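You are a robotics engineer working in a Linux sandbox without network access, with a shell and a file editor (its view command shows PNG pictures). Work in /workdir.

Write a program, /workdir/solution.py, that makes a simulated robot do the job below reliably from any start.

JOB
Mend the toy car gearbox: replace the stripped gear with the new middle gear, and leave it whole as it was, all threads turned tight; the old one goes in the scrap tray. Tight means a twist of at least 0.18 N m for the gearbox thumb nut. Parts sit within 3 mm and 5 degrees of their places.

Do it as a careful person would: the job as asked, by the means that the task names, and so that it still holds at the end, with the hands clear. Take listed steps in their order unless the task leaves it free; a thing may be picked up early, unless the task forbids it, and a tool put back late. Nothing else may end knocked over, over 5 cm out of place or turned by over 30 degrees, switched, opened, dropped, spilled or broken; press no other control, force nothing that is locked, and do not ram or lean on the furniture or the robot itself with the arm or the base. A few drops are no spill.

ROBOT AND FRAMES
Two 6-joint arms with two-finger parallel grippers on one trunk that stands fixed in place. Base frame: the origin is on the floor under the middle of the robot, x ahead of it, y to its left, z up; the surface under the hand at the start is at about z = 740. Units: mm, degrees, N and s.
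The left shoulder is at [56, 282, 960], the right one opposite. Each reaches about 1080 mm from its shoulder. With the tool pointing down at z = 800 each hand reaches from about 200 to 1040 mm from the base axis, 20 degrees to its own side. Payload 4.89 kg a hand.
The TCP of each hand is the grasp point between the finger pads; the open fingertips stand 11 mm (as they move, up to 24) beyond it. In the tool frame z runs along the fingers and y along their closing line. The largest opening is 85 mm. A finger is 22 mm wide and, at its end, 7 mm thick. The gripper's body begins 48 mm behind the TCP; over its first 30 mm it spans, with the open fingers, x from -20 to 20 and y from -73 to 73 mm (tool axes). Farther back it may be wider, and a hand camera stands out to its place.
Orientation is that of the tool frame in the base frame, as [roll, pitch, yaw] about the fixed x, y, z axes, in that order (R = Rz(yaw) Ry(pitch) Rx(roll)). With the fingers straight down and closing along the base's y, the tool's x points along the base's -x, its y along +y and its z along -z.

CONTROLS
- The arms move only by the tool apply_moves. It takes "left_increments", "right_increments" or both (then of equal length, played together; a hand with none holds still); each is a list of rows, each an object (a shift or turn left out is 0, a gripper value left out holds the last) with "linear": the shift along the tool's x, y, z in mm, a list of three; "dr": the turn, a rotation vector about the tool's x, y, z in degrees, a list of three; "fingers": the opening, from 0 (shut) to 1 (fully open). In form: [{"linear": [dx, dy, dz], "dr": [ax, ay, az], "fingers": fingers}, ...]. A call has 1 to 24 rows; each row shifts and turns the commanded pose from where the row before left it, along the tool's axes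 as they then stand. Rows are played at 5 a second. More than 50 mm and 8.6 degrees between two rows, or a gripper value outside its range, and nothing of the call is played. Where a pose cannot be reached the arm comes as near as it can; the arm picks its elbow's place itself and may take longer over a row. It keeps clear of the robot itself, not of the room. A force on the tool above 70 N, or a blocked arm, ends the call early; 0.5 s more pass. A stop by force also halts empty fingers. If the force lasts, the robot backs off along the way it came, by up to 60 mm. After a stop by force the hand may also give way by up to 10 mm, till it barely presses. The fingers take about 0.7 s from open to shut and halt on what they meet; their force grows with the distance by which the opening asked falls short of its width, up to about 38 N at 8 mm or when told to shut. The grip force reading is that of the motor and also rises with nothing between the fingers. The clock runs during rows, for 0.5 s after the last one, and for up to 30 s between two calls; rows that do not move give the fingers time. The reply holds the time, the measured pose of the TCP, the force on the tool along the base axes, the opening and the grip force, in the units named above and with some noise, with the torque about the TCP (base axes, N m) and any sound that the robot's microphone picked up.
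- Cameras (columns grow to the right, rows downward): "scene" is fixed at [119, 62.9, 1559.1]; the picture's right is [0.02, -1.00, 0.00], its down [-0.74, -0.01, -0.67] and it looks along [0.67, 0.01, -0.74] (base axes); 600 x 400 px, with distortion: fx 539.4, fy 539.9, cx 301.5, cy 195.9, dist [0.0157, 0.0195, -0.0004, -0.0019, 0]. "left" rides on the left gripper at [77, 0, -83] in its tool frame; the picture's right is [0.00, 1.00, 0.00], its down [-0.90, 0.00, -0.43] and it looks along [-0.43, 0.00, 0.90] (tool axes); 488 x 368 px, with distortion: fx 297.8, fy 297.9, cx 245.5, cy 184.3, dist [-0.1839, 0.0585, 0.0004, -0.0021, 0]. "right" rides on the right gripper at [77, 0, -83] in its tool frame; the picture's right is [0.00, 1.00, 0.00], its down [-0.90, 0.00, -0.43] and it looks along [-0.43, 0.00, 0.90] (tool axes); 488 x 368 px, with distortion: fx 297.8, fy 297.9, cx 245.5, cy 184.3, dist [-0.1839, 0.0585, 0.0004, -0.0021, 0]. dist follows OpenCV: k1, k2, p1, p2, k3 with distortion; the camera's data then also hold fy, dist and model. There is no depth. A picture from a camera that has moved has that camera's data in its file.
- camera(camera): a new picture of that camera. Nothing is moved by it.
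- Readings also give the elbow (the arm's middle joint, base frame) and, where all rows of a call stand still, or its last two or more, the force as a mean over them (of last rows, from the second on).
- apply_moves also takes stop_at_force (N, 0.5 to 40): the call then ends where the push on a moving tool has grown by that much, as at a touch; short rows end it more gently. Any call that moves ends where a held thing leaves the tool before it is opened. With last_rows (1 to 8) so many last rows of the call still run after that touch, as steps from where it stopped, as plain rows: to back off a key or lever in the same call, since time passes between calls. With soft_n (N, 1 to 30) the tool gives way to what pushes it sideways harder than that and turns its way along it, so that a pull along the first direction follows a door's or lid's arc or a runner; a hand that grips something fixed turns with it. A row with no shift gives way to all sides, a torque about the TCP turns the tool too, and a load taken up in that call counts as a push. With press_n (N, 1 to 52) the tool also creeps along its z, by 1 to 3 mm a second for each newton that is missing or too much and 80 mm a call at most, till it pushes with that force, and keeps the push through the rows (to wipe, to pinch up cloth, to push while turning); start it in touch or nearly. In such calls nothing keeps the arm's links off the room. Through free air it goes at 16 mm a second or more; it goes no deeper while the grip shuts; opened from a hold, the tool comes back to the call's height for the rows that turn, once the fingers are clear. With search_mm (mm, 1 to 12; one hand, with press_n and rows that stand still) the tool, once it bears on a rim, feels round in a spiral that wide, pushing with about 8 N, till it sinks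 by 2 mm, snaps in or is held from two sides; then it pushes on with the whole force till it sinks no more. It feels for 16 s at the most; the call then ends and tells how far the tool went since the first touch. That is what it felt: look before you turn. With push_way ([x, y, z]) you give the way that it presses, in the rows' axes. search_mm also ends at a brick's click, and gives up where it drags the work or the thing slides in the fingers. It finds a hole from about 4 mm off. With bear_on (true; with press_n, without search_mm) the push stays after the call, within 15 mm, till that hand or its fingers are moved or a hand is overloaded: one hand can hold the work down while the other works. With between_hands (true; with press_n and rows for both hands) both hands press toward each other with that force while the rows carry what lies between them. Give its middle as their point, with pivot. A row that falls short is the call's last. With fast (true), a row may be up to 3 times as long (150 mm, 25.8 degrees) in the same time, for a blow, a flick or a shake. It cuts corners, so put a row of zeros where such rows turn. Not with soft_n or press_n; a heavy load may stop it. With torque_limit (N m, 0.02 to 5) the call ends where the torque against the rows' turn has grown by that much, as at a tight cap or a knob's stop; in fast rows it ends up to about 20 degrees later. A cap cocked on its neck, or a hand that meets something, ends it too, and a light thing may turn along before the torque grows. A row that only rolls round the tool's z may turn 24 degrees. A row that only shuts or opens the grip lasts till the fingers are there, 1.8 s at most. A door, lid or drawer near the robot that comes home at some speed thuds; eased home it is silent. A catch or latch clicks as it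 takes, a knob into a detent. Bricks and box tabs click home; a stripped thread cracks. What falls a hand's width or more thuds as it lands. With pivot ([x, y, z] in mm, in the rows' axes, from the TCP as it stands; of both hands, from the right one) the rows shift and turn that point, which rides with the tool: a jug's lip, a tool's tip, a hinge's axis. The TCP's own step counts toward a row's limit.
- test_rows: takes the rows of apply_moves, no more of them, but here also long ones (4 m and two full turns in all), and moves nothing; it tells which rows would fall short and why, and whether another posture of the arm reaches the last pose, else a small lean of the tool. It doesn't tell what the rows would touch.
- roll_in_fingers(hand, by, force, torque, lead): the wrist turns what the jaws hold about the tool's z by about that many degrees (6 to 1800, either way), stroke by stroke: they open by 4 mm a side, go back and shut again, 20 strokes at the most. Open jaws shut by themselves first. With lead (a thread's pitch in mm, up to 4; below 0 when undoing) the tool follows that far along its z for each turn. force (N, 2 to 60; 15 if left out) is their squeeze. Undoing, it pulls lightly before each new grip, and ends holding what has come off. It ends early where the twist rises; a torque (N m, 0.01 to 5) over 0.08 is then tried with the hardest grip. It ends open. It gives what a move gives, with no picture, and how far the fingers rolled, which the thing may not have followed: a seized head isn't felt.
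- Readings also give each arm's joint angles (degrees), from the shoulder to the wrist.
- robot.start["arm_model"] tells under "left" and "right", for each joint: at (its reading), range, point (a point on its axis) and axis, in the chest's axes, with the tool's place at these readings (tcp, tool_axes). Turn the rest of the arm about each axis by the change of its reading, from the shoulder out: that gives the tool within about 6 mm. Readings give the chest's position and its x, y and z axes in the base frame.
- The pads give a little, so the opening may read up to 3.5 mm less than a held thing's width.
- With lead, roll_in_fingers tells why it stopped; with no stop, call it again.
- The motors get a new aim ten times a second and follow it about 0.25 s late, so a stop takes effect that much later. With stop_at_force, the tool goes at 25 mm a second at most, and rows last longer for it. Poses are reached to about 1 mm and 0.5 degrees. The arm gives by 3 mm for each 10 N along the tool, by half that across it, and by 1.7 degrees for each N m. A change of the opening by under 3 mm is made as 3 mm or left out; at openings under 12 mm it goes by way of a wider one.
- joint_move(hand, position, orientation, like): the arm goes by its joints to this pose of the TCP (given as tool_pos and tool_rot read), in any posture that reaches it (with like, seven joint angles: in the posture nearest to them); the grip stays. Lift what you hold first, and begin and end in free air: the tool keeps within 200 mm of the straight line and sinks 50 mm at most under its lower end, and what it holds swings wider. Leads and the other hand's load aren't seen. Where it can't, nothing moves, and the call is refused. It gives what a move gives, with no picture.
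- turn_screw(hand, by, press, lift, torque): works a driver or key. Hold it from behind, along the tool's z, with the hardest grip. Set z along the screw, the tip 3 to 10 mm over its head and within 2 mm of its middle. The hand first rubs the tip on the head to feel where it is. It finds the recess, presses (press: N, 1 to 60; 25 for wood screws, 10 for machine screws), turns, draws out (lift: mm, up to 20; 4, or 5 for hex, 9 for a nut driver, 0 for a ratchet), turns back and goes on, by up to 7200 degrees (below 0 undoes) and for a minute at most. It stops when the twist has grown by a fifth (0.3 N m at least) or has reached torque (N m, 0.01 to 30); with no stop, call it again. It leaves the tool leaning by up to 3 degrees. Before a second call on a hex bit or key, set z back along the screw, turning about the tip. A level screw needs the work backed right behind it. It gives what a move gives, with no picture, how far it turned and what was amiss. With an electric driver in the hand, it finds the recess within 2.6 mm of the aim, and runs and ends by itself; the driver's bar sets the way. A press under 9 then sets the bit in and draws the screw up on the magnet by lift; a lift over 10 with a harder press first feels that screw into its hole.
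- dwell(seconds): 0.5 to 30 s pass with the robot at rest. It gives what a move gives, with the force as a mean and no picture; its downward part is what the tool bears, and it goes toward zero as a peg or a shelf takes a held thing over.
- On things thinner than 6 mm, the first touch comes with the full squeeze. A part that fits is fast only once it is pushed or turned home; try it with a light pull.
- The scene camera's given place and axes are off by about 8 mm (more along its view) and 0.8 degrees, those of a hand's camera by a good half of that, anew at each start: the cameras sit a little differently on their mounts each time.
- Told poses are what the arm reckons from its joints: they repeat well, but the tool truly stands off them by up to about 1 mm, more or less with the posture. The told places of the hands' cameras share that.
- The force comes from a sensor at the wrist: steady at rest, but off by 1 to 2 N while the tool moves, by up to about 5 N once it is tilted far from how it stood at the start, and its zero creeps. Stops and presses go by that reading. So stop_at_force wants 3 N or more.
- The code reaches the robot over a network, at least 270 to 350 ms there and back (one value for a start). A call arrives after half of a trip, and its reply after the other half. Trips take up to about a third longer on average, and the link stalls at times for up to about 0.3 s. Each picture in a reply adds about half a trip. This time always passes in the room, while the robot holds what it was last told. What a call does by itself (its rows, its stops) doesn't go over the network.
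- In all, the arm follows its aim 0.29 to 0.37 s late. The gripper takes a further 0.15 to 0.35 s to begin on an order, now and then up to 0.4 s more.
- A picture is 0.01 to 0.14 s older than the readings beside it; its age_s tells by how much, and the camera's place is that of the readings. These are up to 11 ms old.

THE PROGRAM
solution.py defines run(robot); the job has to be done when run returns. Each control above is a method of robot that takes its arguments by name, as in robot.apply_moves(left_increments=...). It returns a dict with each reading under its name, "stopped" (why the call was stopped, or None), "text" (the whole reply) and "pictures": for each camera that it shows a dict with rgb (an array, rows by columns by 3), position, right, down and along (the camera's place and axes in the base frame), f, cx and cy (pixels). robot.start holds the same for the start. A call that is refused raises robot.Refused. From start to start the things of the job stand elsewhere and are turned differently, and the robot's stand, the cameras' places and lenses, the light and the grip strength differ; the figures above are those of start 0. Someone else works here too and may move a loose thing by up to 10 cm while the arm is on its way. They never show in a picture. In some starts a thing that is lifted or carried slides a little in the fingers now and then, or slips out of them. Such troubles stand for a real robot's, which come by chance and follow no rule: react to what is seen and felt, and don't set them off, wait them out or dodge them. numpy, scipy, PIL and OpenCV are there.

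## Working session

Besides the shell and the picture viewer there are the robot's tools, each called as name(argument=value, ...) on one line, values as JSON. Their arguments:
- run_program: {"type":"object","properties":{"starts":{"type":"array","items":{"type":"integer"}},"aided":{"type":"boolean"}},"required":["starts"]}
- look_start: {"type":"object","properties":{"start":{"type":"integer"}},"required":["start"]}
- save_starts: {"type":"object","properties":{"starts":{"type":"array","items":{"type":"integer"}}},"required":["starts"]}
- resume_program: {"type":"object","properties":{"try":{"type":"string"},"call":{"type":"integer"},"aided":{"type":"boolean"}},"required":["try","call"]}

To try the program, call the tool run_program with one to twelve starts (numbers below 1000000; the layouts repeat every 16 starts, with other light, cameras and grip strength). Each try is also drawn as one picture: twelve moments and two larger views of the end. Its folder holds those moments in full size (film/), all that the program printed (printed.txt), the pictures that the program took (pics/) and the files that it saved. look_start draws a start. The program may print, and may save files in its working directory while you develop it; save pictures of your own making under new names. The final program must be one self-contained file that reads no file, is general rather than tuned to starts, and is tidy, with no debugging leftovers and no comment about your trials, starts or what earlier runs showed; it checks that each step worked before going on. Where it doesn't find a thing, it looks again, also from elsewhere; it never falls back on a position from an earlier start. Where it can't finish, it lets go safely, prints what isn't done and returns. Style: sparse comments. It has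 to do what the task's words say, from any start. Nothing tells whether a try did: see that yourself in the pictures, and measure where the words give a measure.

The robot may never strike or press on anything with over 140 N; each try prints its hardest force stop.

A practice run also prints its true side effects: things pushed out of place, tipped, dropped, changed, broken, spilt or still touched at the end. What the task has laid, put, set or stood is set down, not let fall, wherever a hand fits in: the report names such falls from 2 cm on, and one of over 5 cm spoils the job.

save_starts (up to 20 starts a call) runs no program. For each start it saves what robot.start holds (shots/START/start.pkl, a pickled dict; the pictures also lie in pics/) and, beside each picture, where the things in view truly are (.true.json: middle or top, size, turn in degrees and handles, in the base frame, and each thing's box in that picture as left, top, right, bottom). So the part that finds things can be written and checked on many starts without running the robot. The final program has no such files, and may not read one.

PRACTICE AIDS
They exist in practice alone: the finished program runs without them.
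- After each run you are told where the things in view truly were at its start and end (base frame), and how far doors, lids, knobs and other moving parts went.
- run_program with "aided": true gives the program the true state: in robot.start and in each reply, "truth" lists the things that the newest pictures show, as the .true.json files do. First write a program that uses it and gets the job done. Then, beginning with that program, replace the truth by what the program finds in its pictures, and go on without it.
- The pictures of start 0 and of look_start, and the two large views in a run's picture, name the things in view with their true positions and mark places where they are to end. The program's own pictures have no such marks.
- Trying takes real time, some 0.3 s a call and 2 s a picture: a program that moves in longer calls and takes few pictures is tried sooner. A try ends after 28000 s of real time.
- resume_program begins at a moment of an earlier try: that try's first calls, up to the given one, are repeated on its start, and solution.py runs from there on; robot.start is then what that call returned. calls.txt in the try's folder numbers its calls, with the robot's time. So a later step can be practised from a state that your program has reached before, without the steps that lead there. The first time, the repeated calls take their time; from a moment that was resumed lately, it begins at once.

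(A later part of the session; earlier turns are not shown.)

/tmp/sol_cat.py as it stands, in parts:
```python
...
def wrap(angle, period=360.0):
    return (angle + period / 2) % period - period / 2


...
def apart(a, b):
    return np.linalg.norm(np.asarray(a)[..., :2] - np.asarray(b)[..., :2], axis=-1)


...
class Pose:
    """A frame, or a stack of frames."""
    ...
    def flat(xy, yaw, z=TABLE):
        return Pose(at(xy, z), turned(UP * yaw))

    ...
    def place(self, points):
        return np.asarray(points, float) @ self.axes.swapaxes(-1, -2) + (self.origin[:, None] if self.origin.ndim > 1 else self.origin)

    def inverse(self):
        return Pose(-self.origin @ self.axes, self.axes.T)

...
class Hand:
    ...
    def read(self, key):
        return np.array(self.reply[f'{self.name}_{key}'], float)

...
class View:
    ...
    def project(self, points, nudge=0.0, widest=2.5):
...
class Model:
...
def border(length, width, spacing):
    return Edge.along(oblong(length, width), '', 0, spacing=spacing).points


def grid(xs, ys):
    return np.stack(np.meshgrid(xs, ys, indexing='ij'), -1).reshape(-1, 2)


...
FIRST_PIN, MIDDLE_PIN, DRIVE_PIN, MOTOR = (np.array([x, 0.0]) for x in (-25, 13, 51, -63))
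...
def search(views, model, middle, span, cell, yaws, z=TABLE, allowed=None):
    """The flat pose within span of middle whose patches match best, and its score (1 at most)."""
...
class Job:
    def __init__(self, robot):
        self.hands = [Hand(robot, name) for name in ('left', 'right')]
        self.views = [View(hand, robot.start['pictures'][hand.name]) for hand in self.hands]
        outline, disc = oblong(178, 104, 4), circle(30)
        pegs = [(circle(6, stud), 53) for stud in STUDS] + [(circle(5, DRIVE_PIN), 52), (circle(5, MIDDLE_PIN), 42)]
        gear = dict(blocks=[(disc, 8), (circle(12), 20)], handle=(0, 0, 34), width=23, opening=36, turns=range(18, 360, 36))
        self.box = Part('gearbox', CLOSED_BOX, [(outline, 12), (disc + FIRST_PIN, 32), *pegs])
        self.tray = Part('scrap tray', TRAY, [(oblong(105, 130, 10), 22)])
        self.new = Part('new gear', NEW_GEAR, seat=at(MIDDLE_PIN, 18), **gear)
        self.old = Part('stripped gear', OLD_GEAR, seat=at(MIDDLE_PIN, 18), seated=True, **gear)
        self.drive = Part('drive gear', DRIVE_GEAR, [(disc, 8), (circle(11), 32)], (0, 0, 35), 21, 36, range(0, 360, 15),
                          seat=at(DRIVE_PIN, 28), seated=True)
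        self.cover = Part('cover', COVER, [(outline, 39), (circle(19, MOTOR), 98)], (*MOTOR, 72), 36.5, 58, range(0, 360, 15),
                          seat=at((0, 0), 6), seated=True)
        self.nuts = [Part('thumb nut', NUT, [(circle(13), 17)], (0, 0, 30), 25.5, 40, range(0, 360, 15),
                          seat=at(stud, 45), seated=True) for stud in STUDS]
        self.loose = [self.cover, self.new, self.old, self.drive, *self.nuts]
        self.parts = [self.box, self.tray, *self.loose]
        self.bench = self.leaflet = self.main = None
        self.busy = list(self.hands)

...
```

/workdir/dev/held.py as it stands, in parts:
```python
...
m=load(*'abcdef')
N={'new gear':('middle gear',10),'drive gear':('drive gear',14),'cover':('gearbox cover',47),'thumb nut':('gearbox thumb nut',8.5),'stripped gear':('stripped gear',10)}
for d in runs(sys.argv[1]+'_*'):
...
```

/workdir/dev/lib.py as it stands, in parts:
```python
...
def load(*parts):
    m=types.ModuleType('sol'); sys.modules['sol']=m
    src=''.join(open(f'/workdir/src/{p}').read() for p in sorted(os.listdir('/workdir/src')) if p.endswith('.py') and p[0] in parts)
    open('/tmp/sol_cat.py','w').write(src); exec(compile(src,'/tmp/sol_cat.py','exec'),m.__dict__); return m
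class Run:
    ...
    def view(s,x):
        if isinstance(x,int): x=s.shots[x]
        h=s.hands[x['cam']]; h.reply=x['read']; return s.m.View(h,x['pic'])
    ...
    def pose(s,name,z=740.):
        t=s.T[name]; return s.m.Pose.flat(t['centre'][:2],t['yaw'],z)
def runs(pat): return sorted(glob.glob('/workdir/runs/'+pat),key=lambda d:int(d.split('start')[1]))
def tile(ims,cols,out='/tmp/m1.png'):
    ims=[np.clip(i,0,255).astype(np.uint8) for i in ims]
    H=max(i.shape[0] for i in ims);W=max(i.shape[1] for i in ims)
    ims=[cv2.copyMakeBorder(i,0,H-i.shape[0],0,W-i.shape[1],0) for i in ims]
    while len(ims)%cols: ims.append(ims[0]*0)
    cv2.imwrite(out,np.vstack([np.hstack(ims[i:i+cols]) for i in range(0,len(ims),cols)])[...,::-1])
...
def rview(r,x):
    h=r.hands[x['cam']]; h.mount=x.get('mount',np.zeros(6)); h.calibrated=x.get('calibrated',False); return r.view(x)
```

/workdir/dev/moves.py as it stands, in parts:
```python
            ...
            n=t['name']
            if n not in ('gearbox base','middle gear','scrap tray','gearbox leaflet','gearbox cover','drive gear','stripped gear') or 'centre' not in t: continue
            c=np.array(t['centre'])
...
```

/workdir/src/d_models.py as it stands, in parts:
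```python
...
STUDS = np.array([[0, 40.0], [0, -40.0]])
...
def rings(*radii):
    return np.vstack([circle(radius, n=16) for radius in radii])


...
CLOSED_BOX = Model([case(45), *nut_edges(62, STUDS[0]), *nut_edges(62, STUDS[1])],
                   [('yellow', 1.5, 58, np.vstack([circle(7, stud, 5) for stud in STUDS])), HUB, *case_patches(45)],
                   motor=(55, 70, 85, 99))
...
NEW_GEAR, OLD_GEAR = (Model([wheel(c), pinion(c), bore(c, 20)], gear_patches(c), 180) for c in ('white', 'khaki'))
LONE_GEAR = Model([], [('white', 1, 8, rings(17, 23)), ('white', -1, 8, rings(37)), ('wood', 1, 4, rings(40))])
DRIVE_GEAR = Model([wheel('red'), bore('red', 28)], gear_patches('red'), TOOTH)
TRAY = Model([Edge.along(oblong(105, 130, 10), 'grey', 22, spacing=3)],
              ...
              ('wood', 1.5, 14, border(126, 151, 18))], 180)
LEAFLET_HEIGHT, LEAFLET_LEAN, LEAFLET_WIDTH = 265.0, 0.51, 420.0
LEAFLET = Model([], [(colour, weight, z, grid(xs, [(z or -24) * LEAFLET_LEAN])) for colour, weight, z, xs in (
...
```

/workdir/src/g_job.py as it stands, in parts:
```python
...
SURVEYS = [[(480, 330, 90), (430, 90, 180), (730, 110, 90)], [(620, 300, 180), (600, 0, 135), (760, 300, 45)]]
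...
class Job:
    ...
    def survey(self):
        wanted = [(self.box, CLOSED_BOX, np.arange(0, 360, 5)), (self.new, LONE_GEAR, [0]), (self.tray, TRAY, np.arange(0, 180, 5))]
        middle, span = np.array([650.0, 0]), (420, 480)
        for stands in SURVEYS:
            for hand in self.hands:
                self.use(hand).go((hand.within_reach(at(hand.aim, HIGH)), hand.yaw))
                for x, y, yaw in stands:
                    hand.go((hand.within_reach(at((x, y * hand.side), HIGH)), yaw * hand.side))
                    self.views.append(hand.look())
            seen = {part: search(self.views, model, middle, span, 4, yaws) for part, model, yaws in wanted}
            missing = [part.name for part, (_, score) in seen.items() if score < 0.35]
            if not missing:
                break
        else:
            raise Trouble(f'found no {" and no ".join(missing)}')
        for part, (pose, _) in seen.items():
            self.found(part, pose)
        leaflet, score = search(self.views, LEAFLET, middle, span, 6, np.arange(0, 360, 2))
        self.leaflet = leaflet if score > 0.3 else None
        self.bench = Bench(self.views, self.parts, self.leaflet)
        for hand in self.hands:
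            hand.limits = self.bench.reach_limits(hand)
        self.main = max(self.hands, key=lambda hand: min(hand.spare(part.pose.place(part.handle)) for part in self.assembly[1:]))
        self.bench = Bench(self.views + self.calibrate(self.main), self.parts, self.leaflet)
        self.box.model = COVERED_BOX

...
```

View /tmp/m1.png

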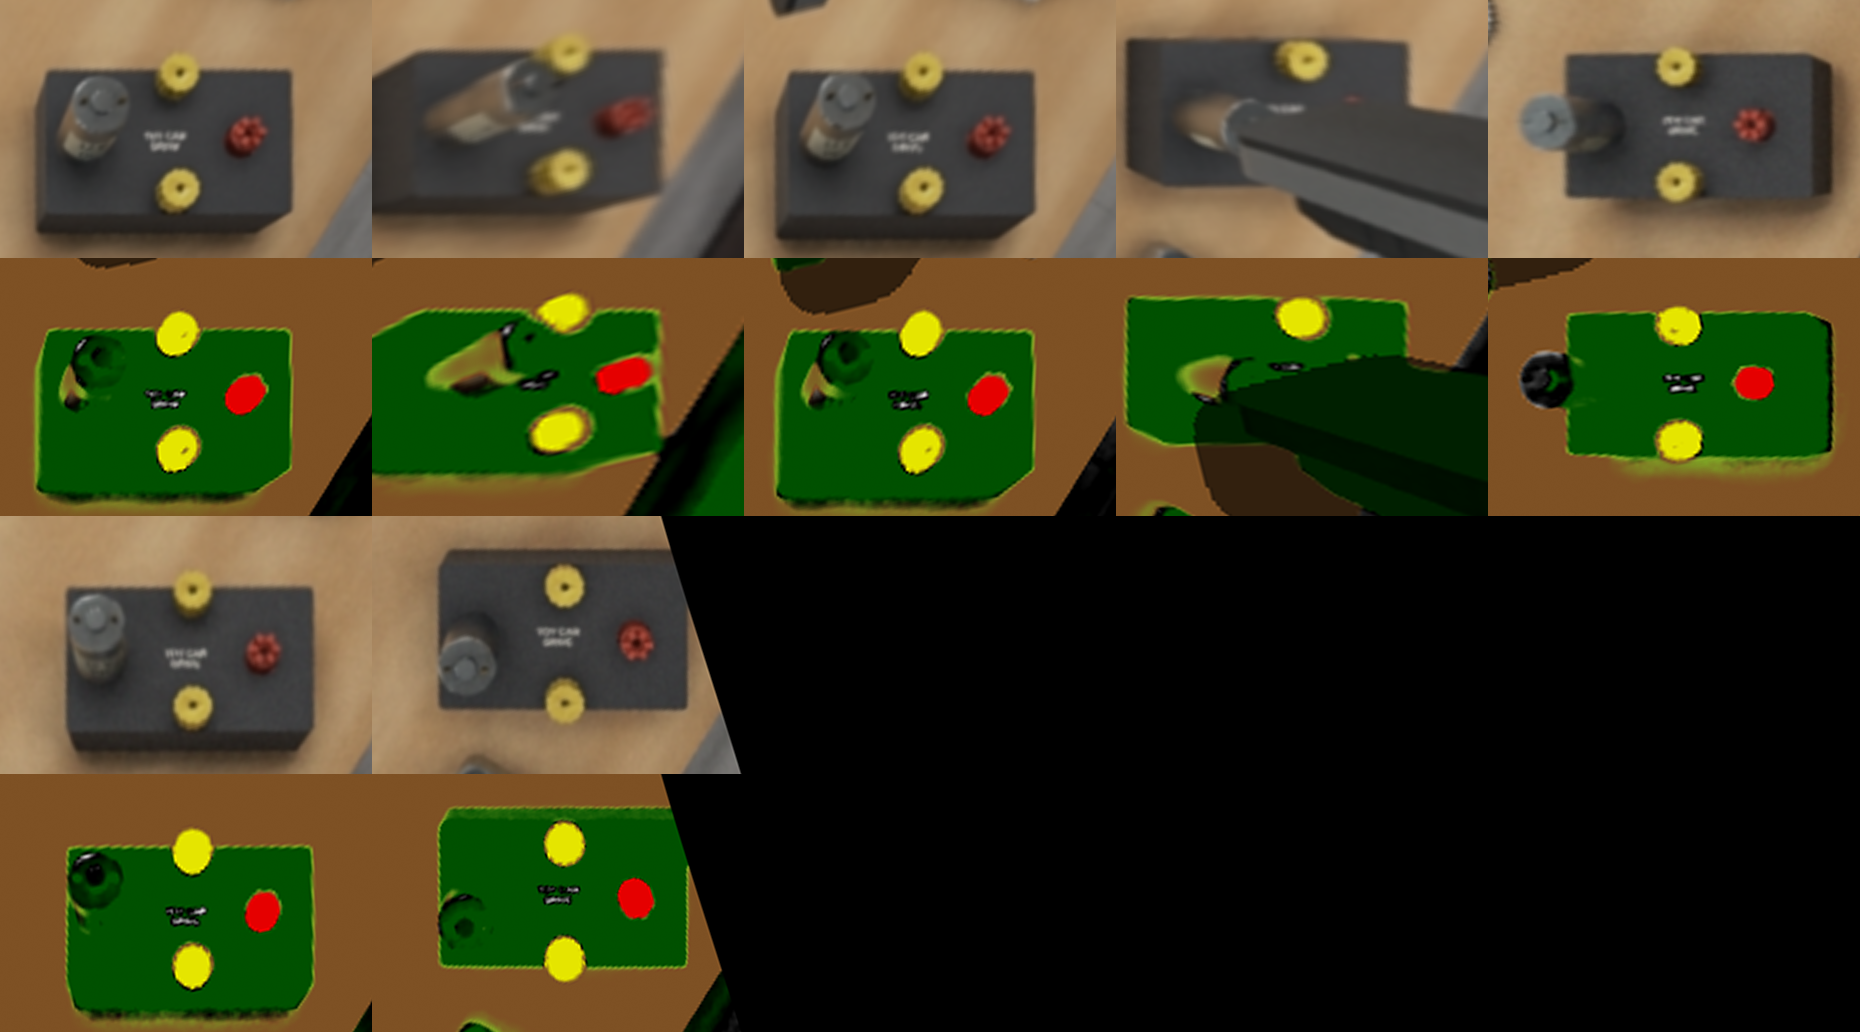

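```bash
cd /workdir && cat > /tmp/v13.py <<'E'
import sys,time; sys.path.insert(0,'/workdir/dev')
from lib import *
m=load(*'abcdefg')
FAR=m.Model([], [('yellow', 1.5, 58, m.STUDS), ('red', 1, 53, m.DRIVE_PIN[None]), ('dark', 1, 45, m.grid([-28, 25, 75], [-25, 25])), ('dark', -1, 22, m.border(215, 140, 25))])
seen=set(); mid,span=np.array([650.,0]),(420,480)
for d in runs('024_*')+runs('023_*')+runs('022_*')+runs('021_*')+runs('020_*'):
    k=int(d.split('start')[1])
    if k in seen: continue
    seen.add(k); r=Run(m,d)
    V=[r.view(x) for x in r.shots[:9] if x['cam']!='scene']; out=[]
    for M,name,yaws in ((m.CLOSED_BOX,'gearbox base',np.arange(0,360,5)),(FAR,'gearbox base',np.arange(0,360,5)),(m.LONE_GEAR,'middle gear',[0]),(m.TRAY,'scrap tray',np.arange(0,180,5))):
        t=r.pose(name); p,s=m.search(V,M,mid,span,4,yaws)
        f=m.search(V,M,mid,span,4,yaws,allowed=m.apart(m.CELLS,t.origin)>(100 if 'base' in name else 60))[1]
        out.append('%.2f/%5.2f e%2.0f y%2.0f'%(s,f,m.apart(p.origin,t.origin),abs(m.wrap(p.yaw-t.yaw,360 if 'base' in name else 180)) if len(yaws)>1 else 0))
    leaf,s=m.search(V,m.LEAFLET,mid,span,6,np.arange(0,360,2)); f=m.search(V,m.LEAFLET,mid,span,6,np.arange(0,360,2),allowed=m.apart(m.CELLS,leaf.origin)>200)[1]
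    print('%2d'%k,' | '.join(out),'| leaf %.2f/%.2f'%(s,f))
E
python3 /tmp/v13.py
```

```text
 0 0.65/ 0.06 e 4 y 1 | 0.83/ 0.15 e 2 y 4 | 0.92/ 0.33 e 1 y 0 | 0.91/ 0.41 e 0 y 0 | leaf 0.66/0.13
 1 0.56/ 0.08 e 2 y 2 | 0.85/ 0.13 e 2 y 2 | 0.90/ 0.35 e 1 y 0 | 0.89/ 0.45 e 4 y 0 | leaf 0.76/0.21
 2 0.57/ 0.04 e 3 y 2 | 0.85/ 0.09 e 4 y 3 | 0.89/ 0.33 e 3 y 0 | 0.88/ 0.40 e 2 y 0 | leaf 0.71/0.18
 3 0.62/ 0.07 e 3 y 1 | 0.88/ 0.27 e 3 y 1 | 0.89/ 0.33 e 6 y 0 | 0.82/ 0.45 e 4 y 0 | leaf 0.46/0.10
 4 0.57/ 0.09 e 4 y 0 | 0.83/ 0.12 e 7 y 0 | 0.83/ 0.33 e 8 y 0 | 0.84/ 0.40 e 4 y 0 | leaf 0.77/0.15
 5 0.52/ 0.06 e 9 y 0 | 0.79/ 0.12 e 9 y 0 | 0.79/ 0.44 e 4 y 0 | 0.90/ 0.42 e 6 y 0 | leaf 0.75/0.16
 6 0.43/ 0.08 e 3 y 1 | 0.76/ 0.19 e 3 y 1 | 0.76/ 0.32 e 4 y 0 | 0.80/ 0.44 e 1 y 0 | leaf 0.69/0.15
 7 0.56/ 0.14 e 7 y 3 | 0.85/ 0.20 e 3 y 2 | 0.81/ 0.32 e 5 y 0 | 0.80/ 0.43 e 5 y 0 | leaf 0.76/0.17
 8 0.31/ 0.08 e 1 y 3 | 0.70/ 0.12 e 3 y 3 | 0.75/ 0.33 e 4 y 0 | 0.79/ 0.47 e 1 y 0 | leaf 0.68/0.16
10 0.59/ 0.06 e 1 y 0 | 0.85/ 0.11 e 5 y 0 | 0.70/ 0.33 e 5 y 0 | 0.78/ 0.37 e 1 y 0 | leaf 0.65/0.14
13 0.59/ 0.08 e 4 y 0 | 0.83/ 0.13 e 4 y 5 | 0.81/ 0.36 e 2 y 0 | 0.81/ 0.42 e 4 y 0 | leaf 0.77/0.21
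15 0.65/ 0.07 e 1 y 1 | 0.89/ 0.13 e 1 y 1 | 0.89/ 0.33 e 1 y 0 | 0.89/ 0.40 e 2 y 0 | leaf 0.73/0.17
 9 0.36/ 0.06 e13 y 4 | 0.63/ 0.11 e11 y 4 | 0.64/ 0.32 e11 y 0 | 0.71/ 0.37 e11 y 5 | leaf 0.74/0.14
11 0.70/ 0.08 e 1 y 0 | 0.87/ 0.13 e 3 y 0 | 0.85/ 0.33 e 2 y 0 | 0.92/ 0.40 e 1 y 0 | leaf 0.75/0.21
12 0.68/ 0.06 e 0 y 1 | 0.90/ 0.13 e 0 y 1 | 0.87/ 0.33 e 3 y 0 | 0.90/ 0.42 e 3 y 0 | leaf 0.84/0.22
14 0.52/ 0.06 e 2 y 1 | 0.84/ 0.15 e 2 y 1 | 0.80/ 0.33 e 4 y 0 | 0.78/ 0.39 e 4 y 0 | leaf 0.74/0.13
```

```bash
cd /workdir && python3 - <<'E'
p='src/d_models.py'; s=open(p).read()
s=s.replace("LONE_GEAR = Model([], [('white', 1, 8, rings(17, 23)), ('white', -1, 8, rings(37)), ('wood', 1, 4, rings(40))])\n","")
s=s.replace("LEAFLET_HEIGHT, LEAFLET_LEAN","""FAR_GEAR = Model([], [('white', 1, 8, rings(17, 23)), ('white', -1, 8, rings(37)), ('wood', 1, 4, rings(40))])
FAR_BOX = Model([], [('yellow', 1.5, 58, STUDS), ('red', 1, 53, DRIVE_PIN[None]), ('dark', 1, 45, grid([-28, 25, 75], [-25, 25])),
                     ('dark', -1, 22, border(215, 140, 25))])
LEAFLET_HEIGHT, LEAFLET_LEAN""")
open(p,'w').write(s)
p='src/g_job.py'; s=open(p).read()
s=s.replace("(self.box, CLOSED_BOX, np.arange(0, 360, 5)), (self.new, LONE_GEAR, [0])","(self.box, FAR_BOX, np.arange(0, 360, 5)), (self.new, FAR_GEAR, [0])")
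s=s.replace("for stands in SURVEYS:","for stands, enough in zip(SURVEYS, (0.55, 0.42)):").replace("if score < 0.35]","if score < enough]").replace("leaflet if score > 0.3 else","leaflet if score > 0.28 else")
open(p,'w').write(s)
E
cat > dev/after.sh <<'E'
#!/bin/bash
# after.sh RUN PATTERN NTH COUNT: condensed log after the nth match
f=/workdir/runs/$1/log.txt; n=$(grep -n "$2" $f | sed -n "${3:-1}p" | cut -d: -f1)
sed -n "$n,$((n+${4:-60}))p" $f | grep -v "^    search\|>> touch_down" | sed -E "s/stopped in row [0-9]+ \(\w+ hand\): /STOP /; s/; the commanded pose.*//; s/the force on the tool changed by as much as was asked/touch/; s/ T [-0-9. ]+ gap/ gap/; s/, 'scrap[^']*'//" | cut -c1-${5:-230}
E
chmod +x dev/after.sh; dev/after.sh 024_start3 '## inject' 1 52 | grep -v "^    fit"
```

```text
## inject stripped gear 2 24
142 L 403.2 5 P 778.6 45.4 837.6 R -179.8 0.2 60.7 F -0.82 0.09 0.15 gap 0.0 29.2 injected drop 
!! scrap Setback('the stripped gear slipped out of the fingers')
>> tidy 
143 L 405.6 3 P 778.6 45.3 837.6 R -179.8 0.2 60.7 F -0.79 0.11 0.13 gap 40.0 0.0  
144 L 407.1 3 P 778.8 45.1 879.6 R -179.9 -0.3 60.7 F -0.4 0.1 0.2 gap 40.0 0.0  
>> look_about left stripped gear
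145 L 409.0 5 P 778.1 44.5 900.2 R -179.9 -0.3 41.8 F -0.8 0.3 -0.2 gap 85.3 0.1  
146 camera left ['base 735 18 766 y49 t0', 'middl 807 -141 750 y-28 t0', 'drive 708 164 754 y49 t0', 'cover 723 -243 786 y-11 t0', 'nut 812 156 748 y-144 t0', 'nut 668 92 748 y168 t0', 'strip 782 25 756 y-11 t180']
147 L 414.2 19 P 778.2 44.8 900.0 R 179.9 0.0 162.0 F 0.0 0.1 -0.5 gap 85.3 0.0  
148 camera left ['base 735 18 766 y49 t0', 'middl 807 -141 750 y-28 t0', 'drive 708 164 754 y49 t0', 'cover 723 -243 786 y-11 t0', 'nut 812 156 748 y-144 t0', 'nut 668 92 748 y168 t0', 'strip 782 25 756 y-11 t180']
149 L 419.3 18 P 778.1 44.8 900.1 R -179.9 0.0 -78.2 F -0.1 0.1 0.8 gap 85.3 0.1  
150 camera left ['base 735 18 766 y49 t0', 'middl 807 -141 750 y-28 t0', 'drive 708 164 754 y49 t0', 'cover 723 -243 786 y-11 t0', 'nut 812 156 748 y-144 t0', 'nut 668 92 748 y168 t0', 'strip 782 25 756 y-11 t180']
    tumble OLD_GEAR (780.4 25.1 758.0 y78.9 t0.0) -> (781.4 26.1 759.0 y79.2 t9.6) score 0.90
>> take_hold left stripped gear
151 L 422.3 5 P 790.1 16.8 833.8 R 174.0 7.3 -82.9 F 0.2 0.4 0.1 gap 48.3 0.1  
152 L 423.8 3 P 790.2 17.0 834.0 R 174.1 7.2 -83.3 F 0.21 0.3 0.09 gap 48.3 0.1  
153 L 426.3 8 P 787.1 20.6 805.9 R 174.1 7.2 -83.3 F 0.31 0.18 0.45 gap 48.3 0.1  
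154 L 428.8 8 P 785.3 22.6 788.6 R 174.1 7.2 -83.3 F -0.07 -0.38 0.75 gap 48.3 0.2  
155 L 431.4 3 P 785.2 22.2 790.1 R 173.9 7.4 -83.3 F -0.42 -0.22 2.96 gap 0.0 25.5  
156 L 433.9 3 P 785.1 22.2 790.0 R 173.9 7.4 -83.3 F -0.29 -0.11 -0.15 gap 44.0 0.0  
157 L 435.4 3 P 784.7 22.9 830.7 R 174.0 7.4 -83.3 F 0.3 -0.2 -0.1 gap 44.0 0.0  
!! take_hold Setback('the fingers did not get hold of the stripped gear')
>> tidy 
158 L 436.9 3 P 784.6 22.8 830.6 R 174.4 7.7 -83.3 F 0.44 -0.51 -0.26 gap 44.0 0.2  
159 L 438.5 3 P 784.8 22.8 872.4 R 174.3 7.7 -83.3 F 0.3 -0.1 -0.3 gap 44.0 0.2  
>> look_about left stripped gear
160 L 440.8 4 P 781.4 25.3 899.8 R -179.9 0.0 -79.1 F -1.0 0.1 -0.3 gap 85.3 0.0  
161 camera left ['base 735 18 766 y50 t0', 'middl 807 -141 750 y-28 t0', 'drive 708 164 754 y49 t0', 'cover 723 -243 786 y-11 t0', 'nut 812 156 748 y-144 t0', 'nut 668 92 748 y168 t0', 'strip 776 27 756 y-22 t180']
162 L 446.0 19 P 781.4 25.4 899.7 R -180.0 0.1 160.9 F -0.5 0.1 -0.4 gap 85.3 0.0  
163 camera left ['base 735 18 766 y50 t0', 'middl 807 -141 750 y-28 t0', 'drive 708 164 754 y49 t0', 'cover 723 -243 786 y-11 t0', 'nut 812 156 748 y-144 t0', 'nut 668 92 748 y168 t0', 'strip 776 27 756 y-22 t180']
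164 L 451.2 19 P 781.2 25.6 899.6 R -179.9 -0.2 40.8 F -0.6 0.0 0.7 gap 85.3 0.1  
165 camera left ['base 735 18 766 y50 t0', 'middl 807 -141 750 y-28 t0', 'drive 708 164 754 y49 t0', 'cover 723 -243 786 y-11 t0', 'nut 812 156 748 y-144 t0', 'nut 668 92 748 y168 t0', 'strip 776 27 756 y-22 t180']
```

```bash
cd /workdir && cat > dev/drops.py <<'E'
import sys; sys.path.insert(0,'/workdir/dev')
from lib import *
# pictures at the first look_about after each drop whose part ended tilted or raised
m=load(*'abcdefg'); ims=[]
TN={'stripped gear':'stripped gear','new gear':'middle gear','drive gear':'drive gear','cover':'gearbox cover','thumb nut':'gearbox thumb nut'}
REST={'stripped gear':750,'new gear':750,'drive gear':754,'cover':786,'thumb nut':748}
for d in runs(sys.argv[1]+'_*'):
    r=Run(m,d); L=open(d+'/log.txt').read().split('\n')
    for i,l in enumerate(L):
        if 'slipped out' not in l: continue
        name=l.split("'the ")[1].split(' slipped')[0]
        n=[int(x.split()[0]) for x in L[i:] if ' camera ' in x][0]; x=[x for x in r.shots if x['n']==n][0]
        inj='inj' if '## inject' in L[i-2] else 'NAT'
        P=[p for p in x['parts'] if p[0]==name and p[3]][0][1][0]
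        ts=[t for t in x['truth'] if t['name']==TN[name]]
        if not ts: print(d[-8:],name,'not in view'); continue
        t=min(ts,key=lambda t:m.apart(t['centre'],P)); b=[t for t in x['truth'] if t['name']=='gearbox base']
        loc=m.Pose.flat(b[0]['centre'][:2],b[0]['yaw']).inverse().place(t['centre'])[:2].round() if b else None
        tum=[y for y in L[i:i+60] if 'tumble' in y]
        odd=abs(t['centre'][2]-REST[name])>1 or t['tilt']>2
        print(d[-8:],inj,name,'dz',t['centre'][2]-REST[name],'tilt',t['tilt'],'moved',int(m.apart(t['centre'],P)),'in box frame',loc,(t['centre'],tum[0].split('->')[1]) if tum and odd else '')
        if odd and len(sys.argv)>2:
            v=rview(r,x); c=v.project(np.array([t['centre']]))[0].astype(int); h=130 if name=='cover' else 75
            o=cv2.copyMakeBorder(np.clip(v.rgb,0,255),200,200,200,200,0)[c[1]+200-h:c[1]+200+h,c[0]+200-h:c[0]+200+h]
            o=cv2.resize(o,(300,300),interpolation=cv2.INTER_CUBIC); cv2.putText(o,'%s t%d'%(d.split('start')[1],t['tilt']),(5,20),0,0.6,(0,255,0),2); ims.append(o)
if ims: tile(ims,6)
E
python3 dev/drops.py 024 1
```

```text
4_start0 inj thumb nut dz 45.0 tilt 0 moved 25 in box frame [-26. -43.] ([799.0, 51.0, 793.0], ' (800.4 50.0 789.0 y-0.6 t11.2) score 0.81')
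4_start0 inj cover dz 19.0 tilt 13 moved 16 in box frame [133.  -5.] ([725.0, -98.0, 805.0], ' (731.9 -89.1 762.0 y-126.0 t14.4) score 0.85')
4_start0 inj drive gear dz 7.0 tilt 16 moved 23 in box frame [ 84. -62.] ([716.0, -27.0, 761.0], ' (718.8 -28.4 748.0 y-128.4 t19.1) score 0.93')
4_start0 inj stripped gear dz 14.0 tilt 21 moved 18 in box frame [  26. -204.] ([642.0, 106.0, 764.0], ' (644.6 104.6 753.0 y-118.0 t24.2) score 0.82')
4_start0 inj drive gear dz 23.0 tilt 47 moved 29 in box frame [ 60. -29.] ([757.0, -30.0, 777.0], ' (764.9 -35.0 767.0 y-130.5 t37.4) score 0.83')
4_start0 inj cover dz 19.0 tilt 13 moved 32 in box frame [122. -14.] ([740.0, -81.0, 805.0], ' (751.3 -70.9 761.0 y-124.3 t12.7) score 0.85')
4_start0 inj thumb nut dz 51.0 tilt 0 moved 1 in box frame [  1. -40.] ([797.0, 30.0, 799.0], ' (797.1 29.9 794.0 y-38.9 t3.2) score 0.94')
4_start1 inj cover dz 18.0 tilt 12 moved 41 in box frame [-60. -19.] ([636.0, -120.0, 804.0], ' (631.6 -128.7 761.0 y-114.1 t13.5) score 0.81')
4_start1 inj thumb nut dz 45.0 tilt 0 moved 88 in box frame [ 1. 40.] ([672.0, -194.0, 793.0], ' (466.5 -194.0 746.0 y-34.6 t32.4) score 0.86')
4_start2 inj new gear dz 0.0 tilt 0 moved 58 in box frame [-23. 100.] 
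4_start2 inj drive gear dz 0.0 tilt 0 moved 26 in box frame [136.  -2.] 
4_start2 inj cover dz 0.0 tilt 0 moved 18 in box frame [ -14. -110.] 
4_start2 inj thumb nut dz 45.0 tilt 0 moved 80 in box frame [ 1. 40.] ([678.0, -1.0, 793.0], ' (763.8 112.1 745.0 y-41.7 t27.0) score 0.82')
4_start3 inj stripped gear dz 6.0 tilt 180 moved 20 in box frame [ 36. -31.] ([782.0, 25.0, 756.0], ' (781.4 26.1 759.0 y79.2 t9.6) score 0.90')
4_start4 inj thumb nut dz 0.0 tilt 0 moved 49 in box frame [163. -26.] 
4_start4 inj stripped gear dz 22.0 tilt 0 moved 28 in box frame [159.  10.] ([465.0, -75.0, 772.0], ' (464.6 -74.5 760.0 y176.2 t14.4) score 0.81')
4_start5 inj thumb nut dz 46.0 tilt 0 moved 21 in box frame [23. 39.] ([869.0, -42.0, 794.0], ' (867.2 -41.2 788.0 y-13.4 t7.1) score 0.94')
4_start5 inj thumb nut dz 47.0 tilt 9 moved 31 in box frame [ 15. -47.] ([782.0, -41.0, 795.0], ' (781.6 -40.3 789.0 y-16.0 t7.1) score 0.94')
4_start5 inj cover dz 0.0 tilt 0 moved 8 in box frame [ -59. -122.] 
4_start5 inj stripped gear dz 4.0 tilt 0 moved 27 in box frame [ 110. -191.] 
4_start5 inj cover dz 17.0 tilt 10 moved 21 in box frame [-49. -70.] ([752.0, 19.0, 803.0], ' (752.6 10.3 756.0 y-94.4 t4.5) score 0.79')
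4_start6 inj thumb nut dz 3.0 tilt 34 moved 29 in box frame [-15.  65.] 
4_start6 inj thumb nut dz 0.0 tilt 0 moved 15 in box frame [ 23. -91.] 
4_start7 inj drive gear dz 0.0 tilt 0 moved 22 in box frame [133.   1.] 
4_start7 inj thumb nut dz 4.0 tilt 90 moved 44 in box frame [ 39. -68.] ([623.0, -5.0, 752.0], ' (618.9 -1.2 749.0 y-54.2 t36.6) score 0.78')
_start10 inj cover dz 16.0 tilt 21 moved 30 in box frame [ 46. -44.] ([712.0, 55.0, 802.0], ' (702.2 41.7 757.0 y159.0 t18.6) score 0.76')
_start10 NAT stripped gear dz 9.0 tilt 21 moved 2 in box frame [88. 49.] ([631.0, -8.0, 759.0], ' (635.6 -6.7 751.0 y156.4 t23.5) score 0.88')
_start10 inj stripped gear dz 0.0 tilt 0 moved 24 in box frame [-17. 211.] 
_start10 NAT thumb nut dz 0.0 tilt 0 moved 34 in box frame [ -31. -264.] 
_start10 inj thumb nut dz 4.0 tilt 90 moved 21 in box frame [-37. -95.] ([727.0, -170.0, 752.0], ' (727.6 -169.2 745.0 y-86.4 t17.6) score 0.81')
_start13 inj thumb nut dz 51.0 tilt 0 moved 20 in box frame [ 1. 40.] ([623.0, -108.0, 799.0], ' (622.4 -106.5 793.0 y-12.5 t11.5) score 0.93')
_start13 inj thumb nut dz 45.0 tilt 0 moved 36 in box frame [-28. -51.] ([609.0, -13.0, 793.0], ' (609.2 -13.8 787.0 y-20.3 t2.3) score 0.93')
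_start13 inj drive gear dz 28.0 tilt 0 moved 34 in box frame [51.  0.] ([563.0, -95.0, 782.0], ' (562.8 -95.4 769.0 y-152.3 t2.3) score 0.93')
_start13 inj new gear dz 23.0 tilt 43 moved 27 in box frame [28. 23.] ([594.0, -105.0, 773.0], ' (593.3 -99.2 765.0 y107.9 t40.1) score 0.81')
_start13 inj drive gear dz 0.0 tilt 0 moved 23 in box frame [137.  73.] 
_start13 inj thumb nut dz 0.0 tilt 0 moved 7 in box frame [-108.  -74.] 
_start15 inj thumb nut dz 3.0 tilt 44 moved 142 in box frame [   0. -201.] ([541.0, 174.0, 751.0], ' (538.9 174.2 744.0 y0.6 t15.1) score 0.93')
_start15 inj drive gear dz 7.0 tilt 15 moved 21 in box frame [100.  -4.] ([469.0, -35.0, 761.0], ' (472.6 -33.9 749.0 y-166.1 t15.8) score 0.93')
```

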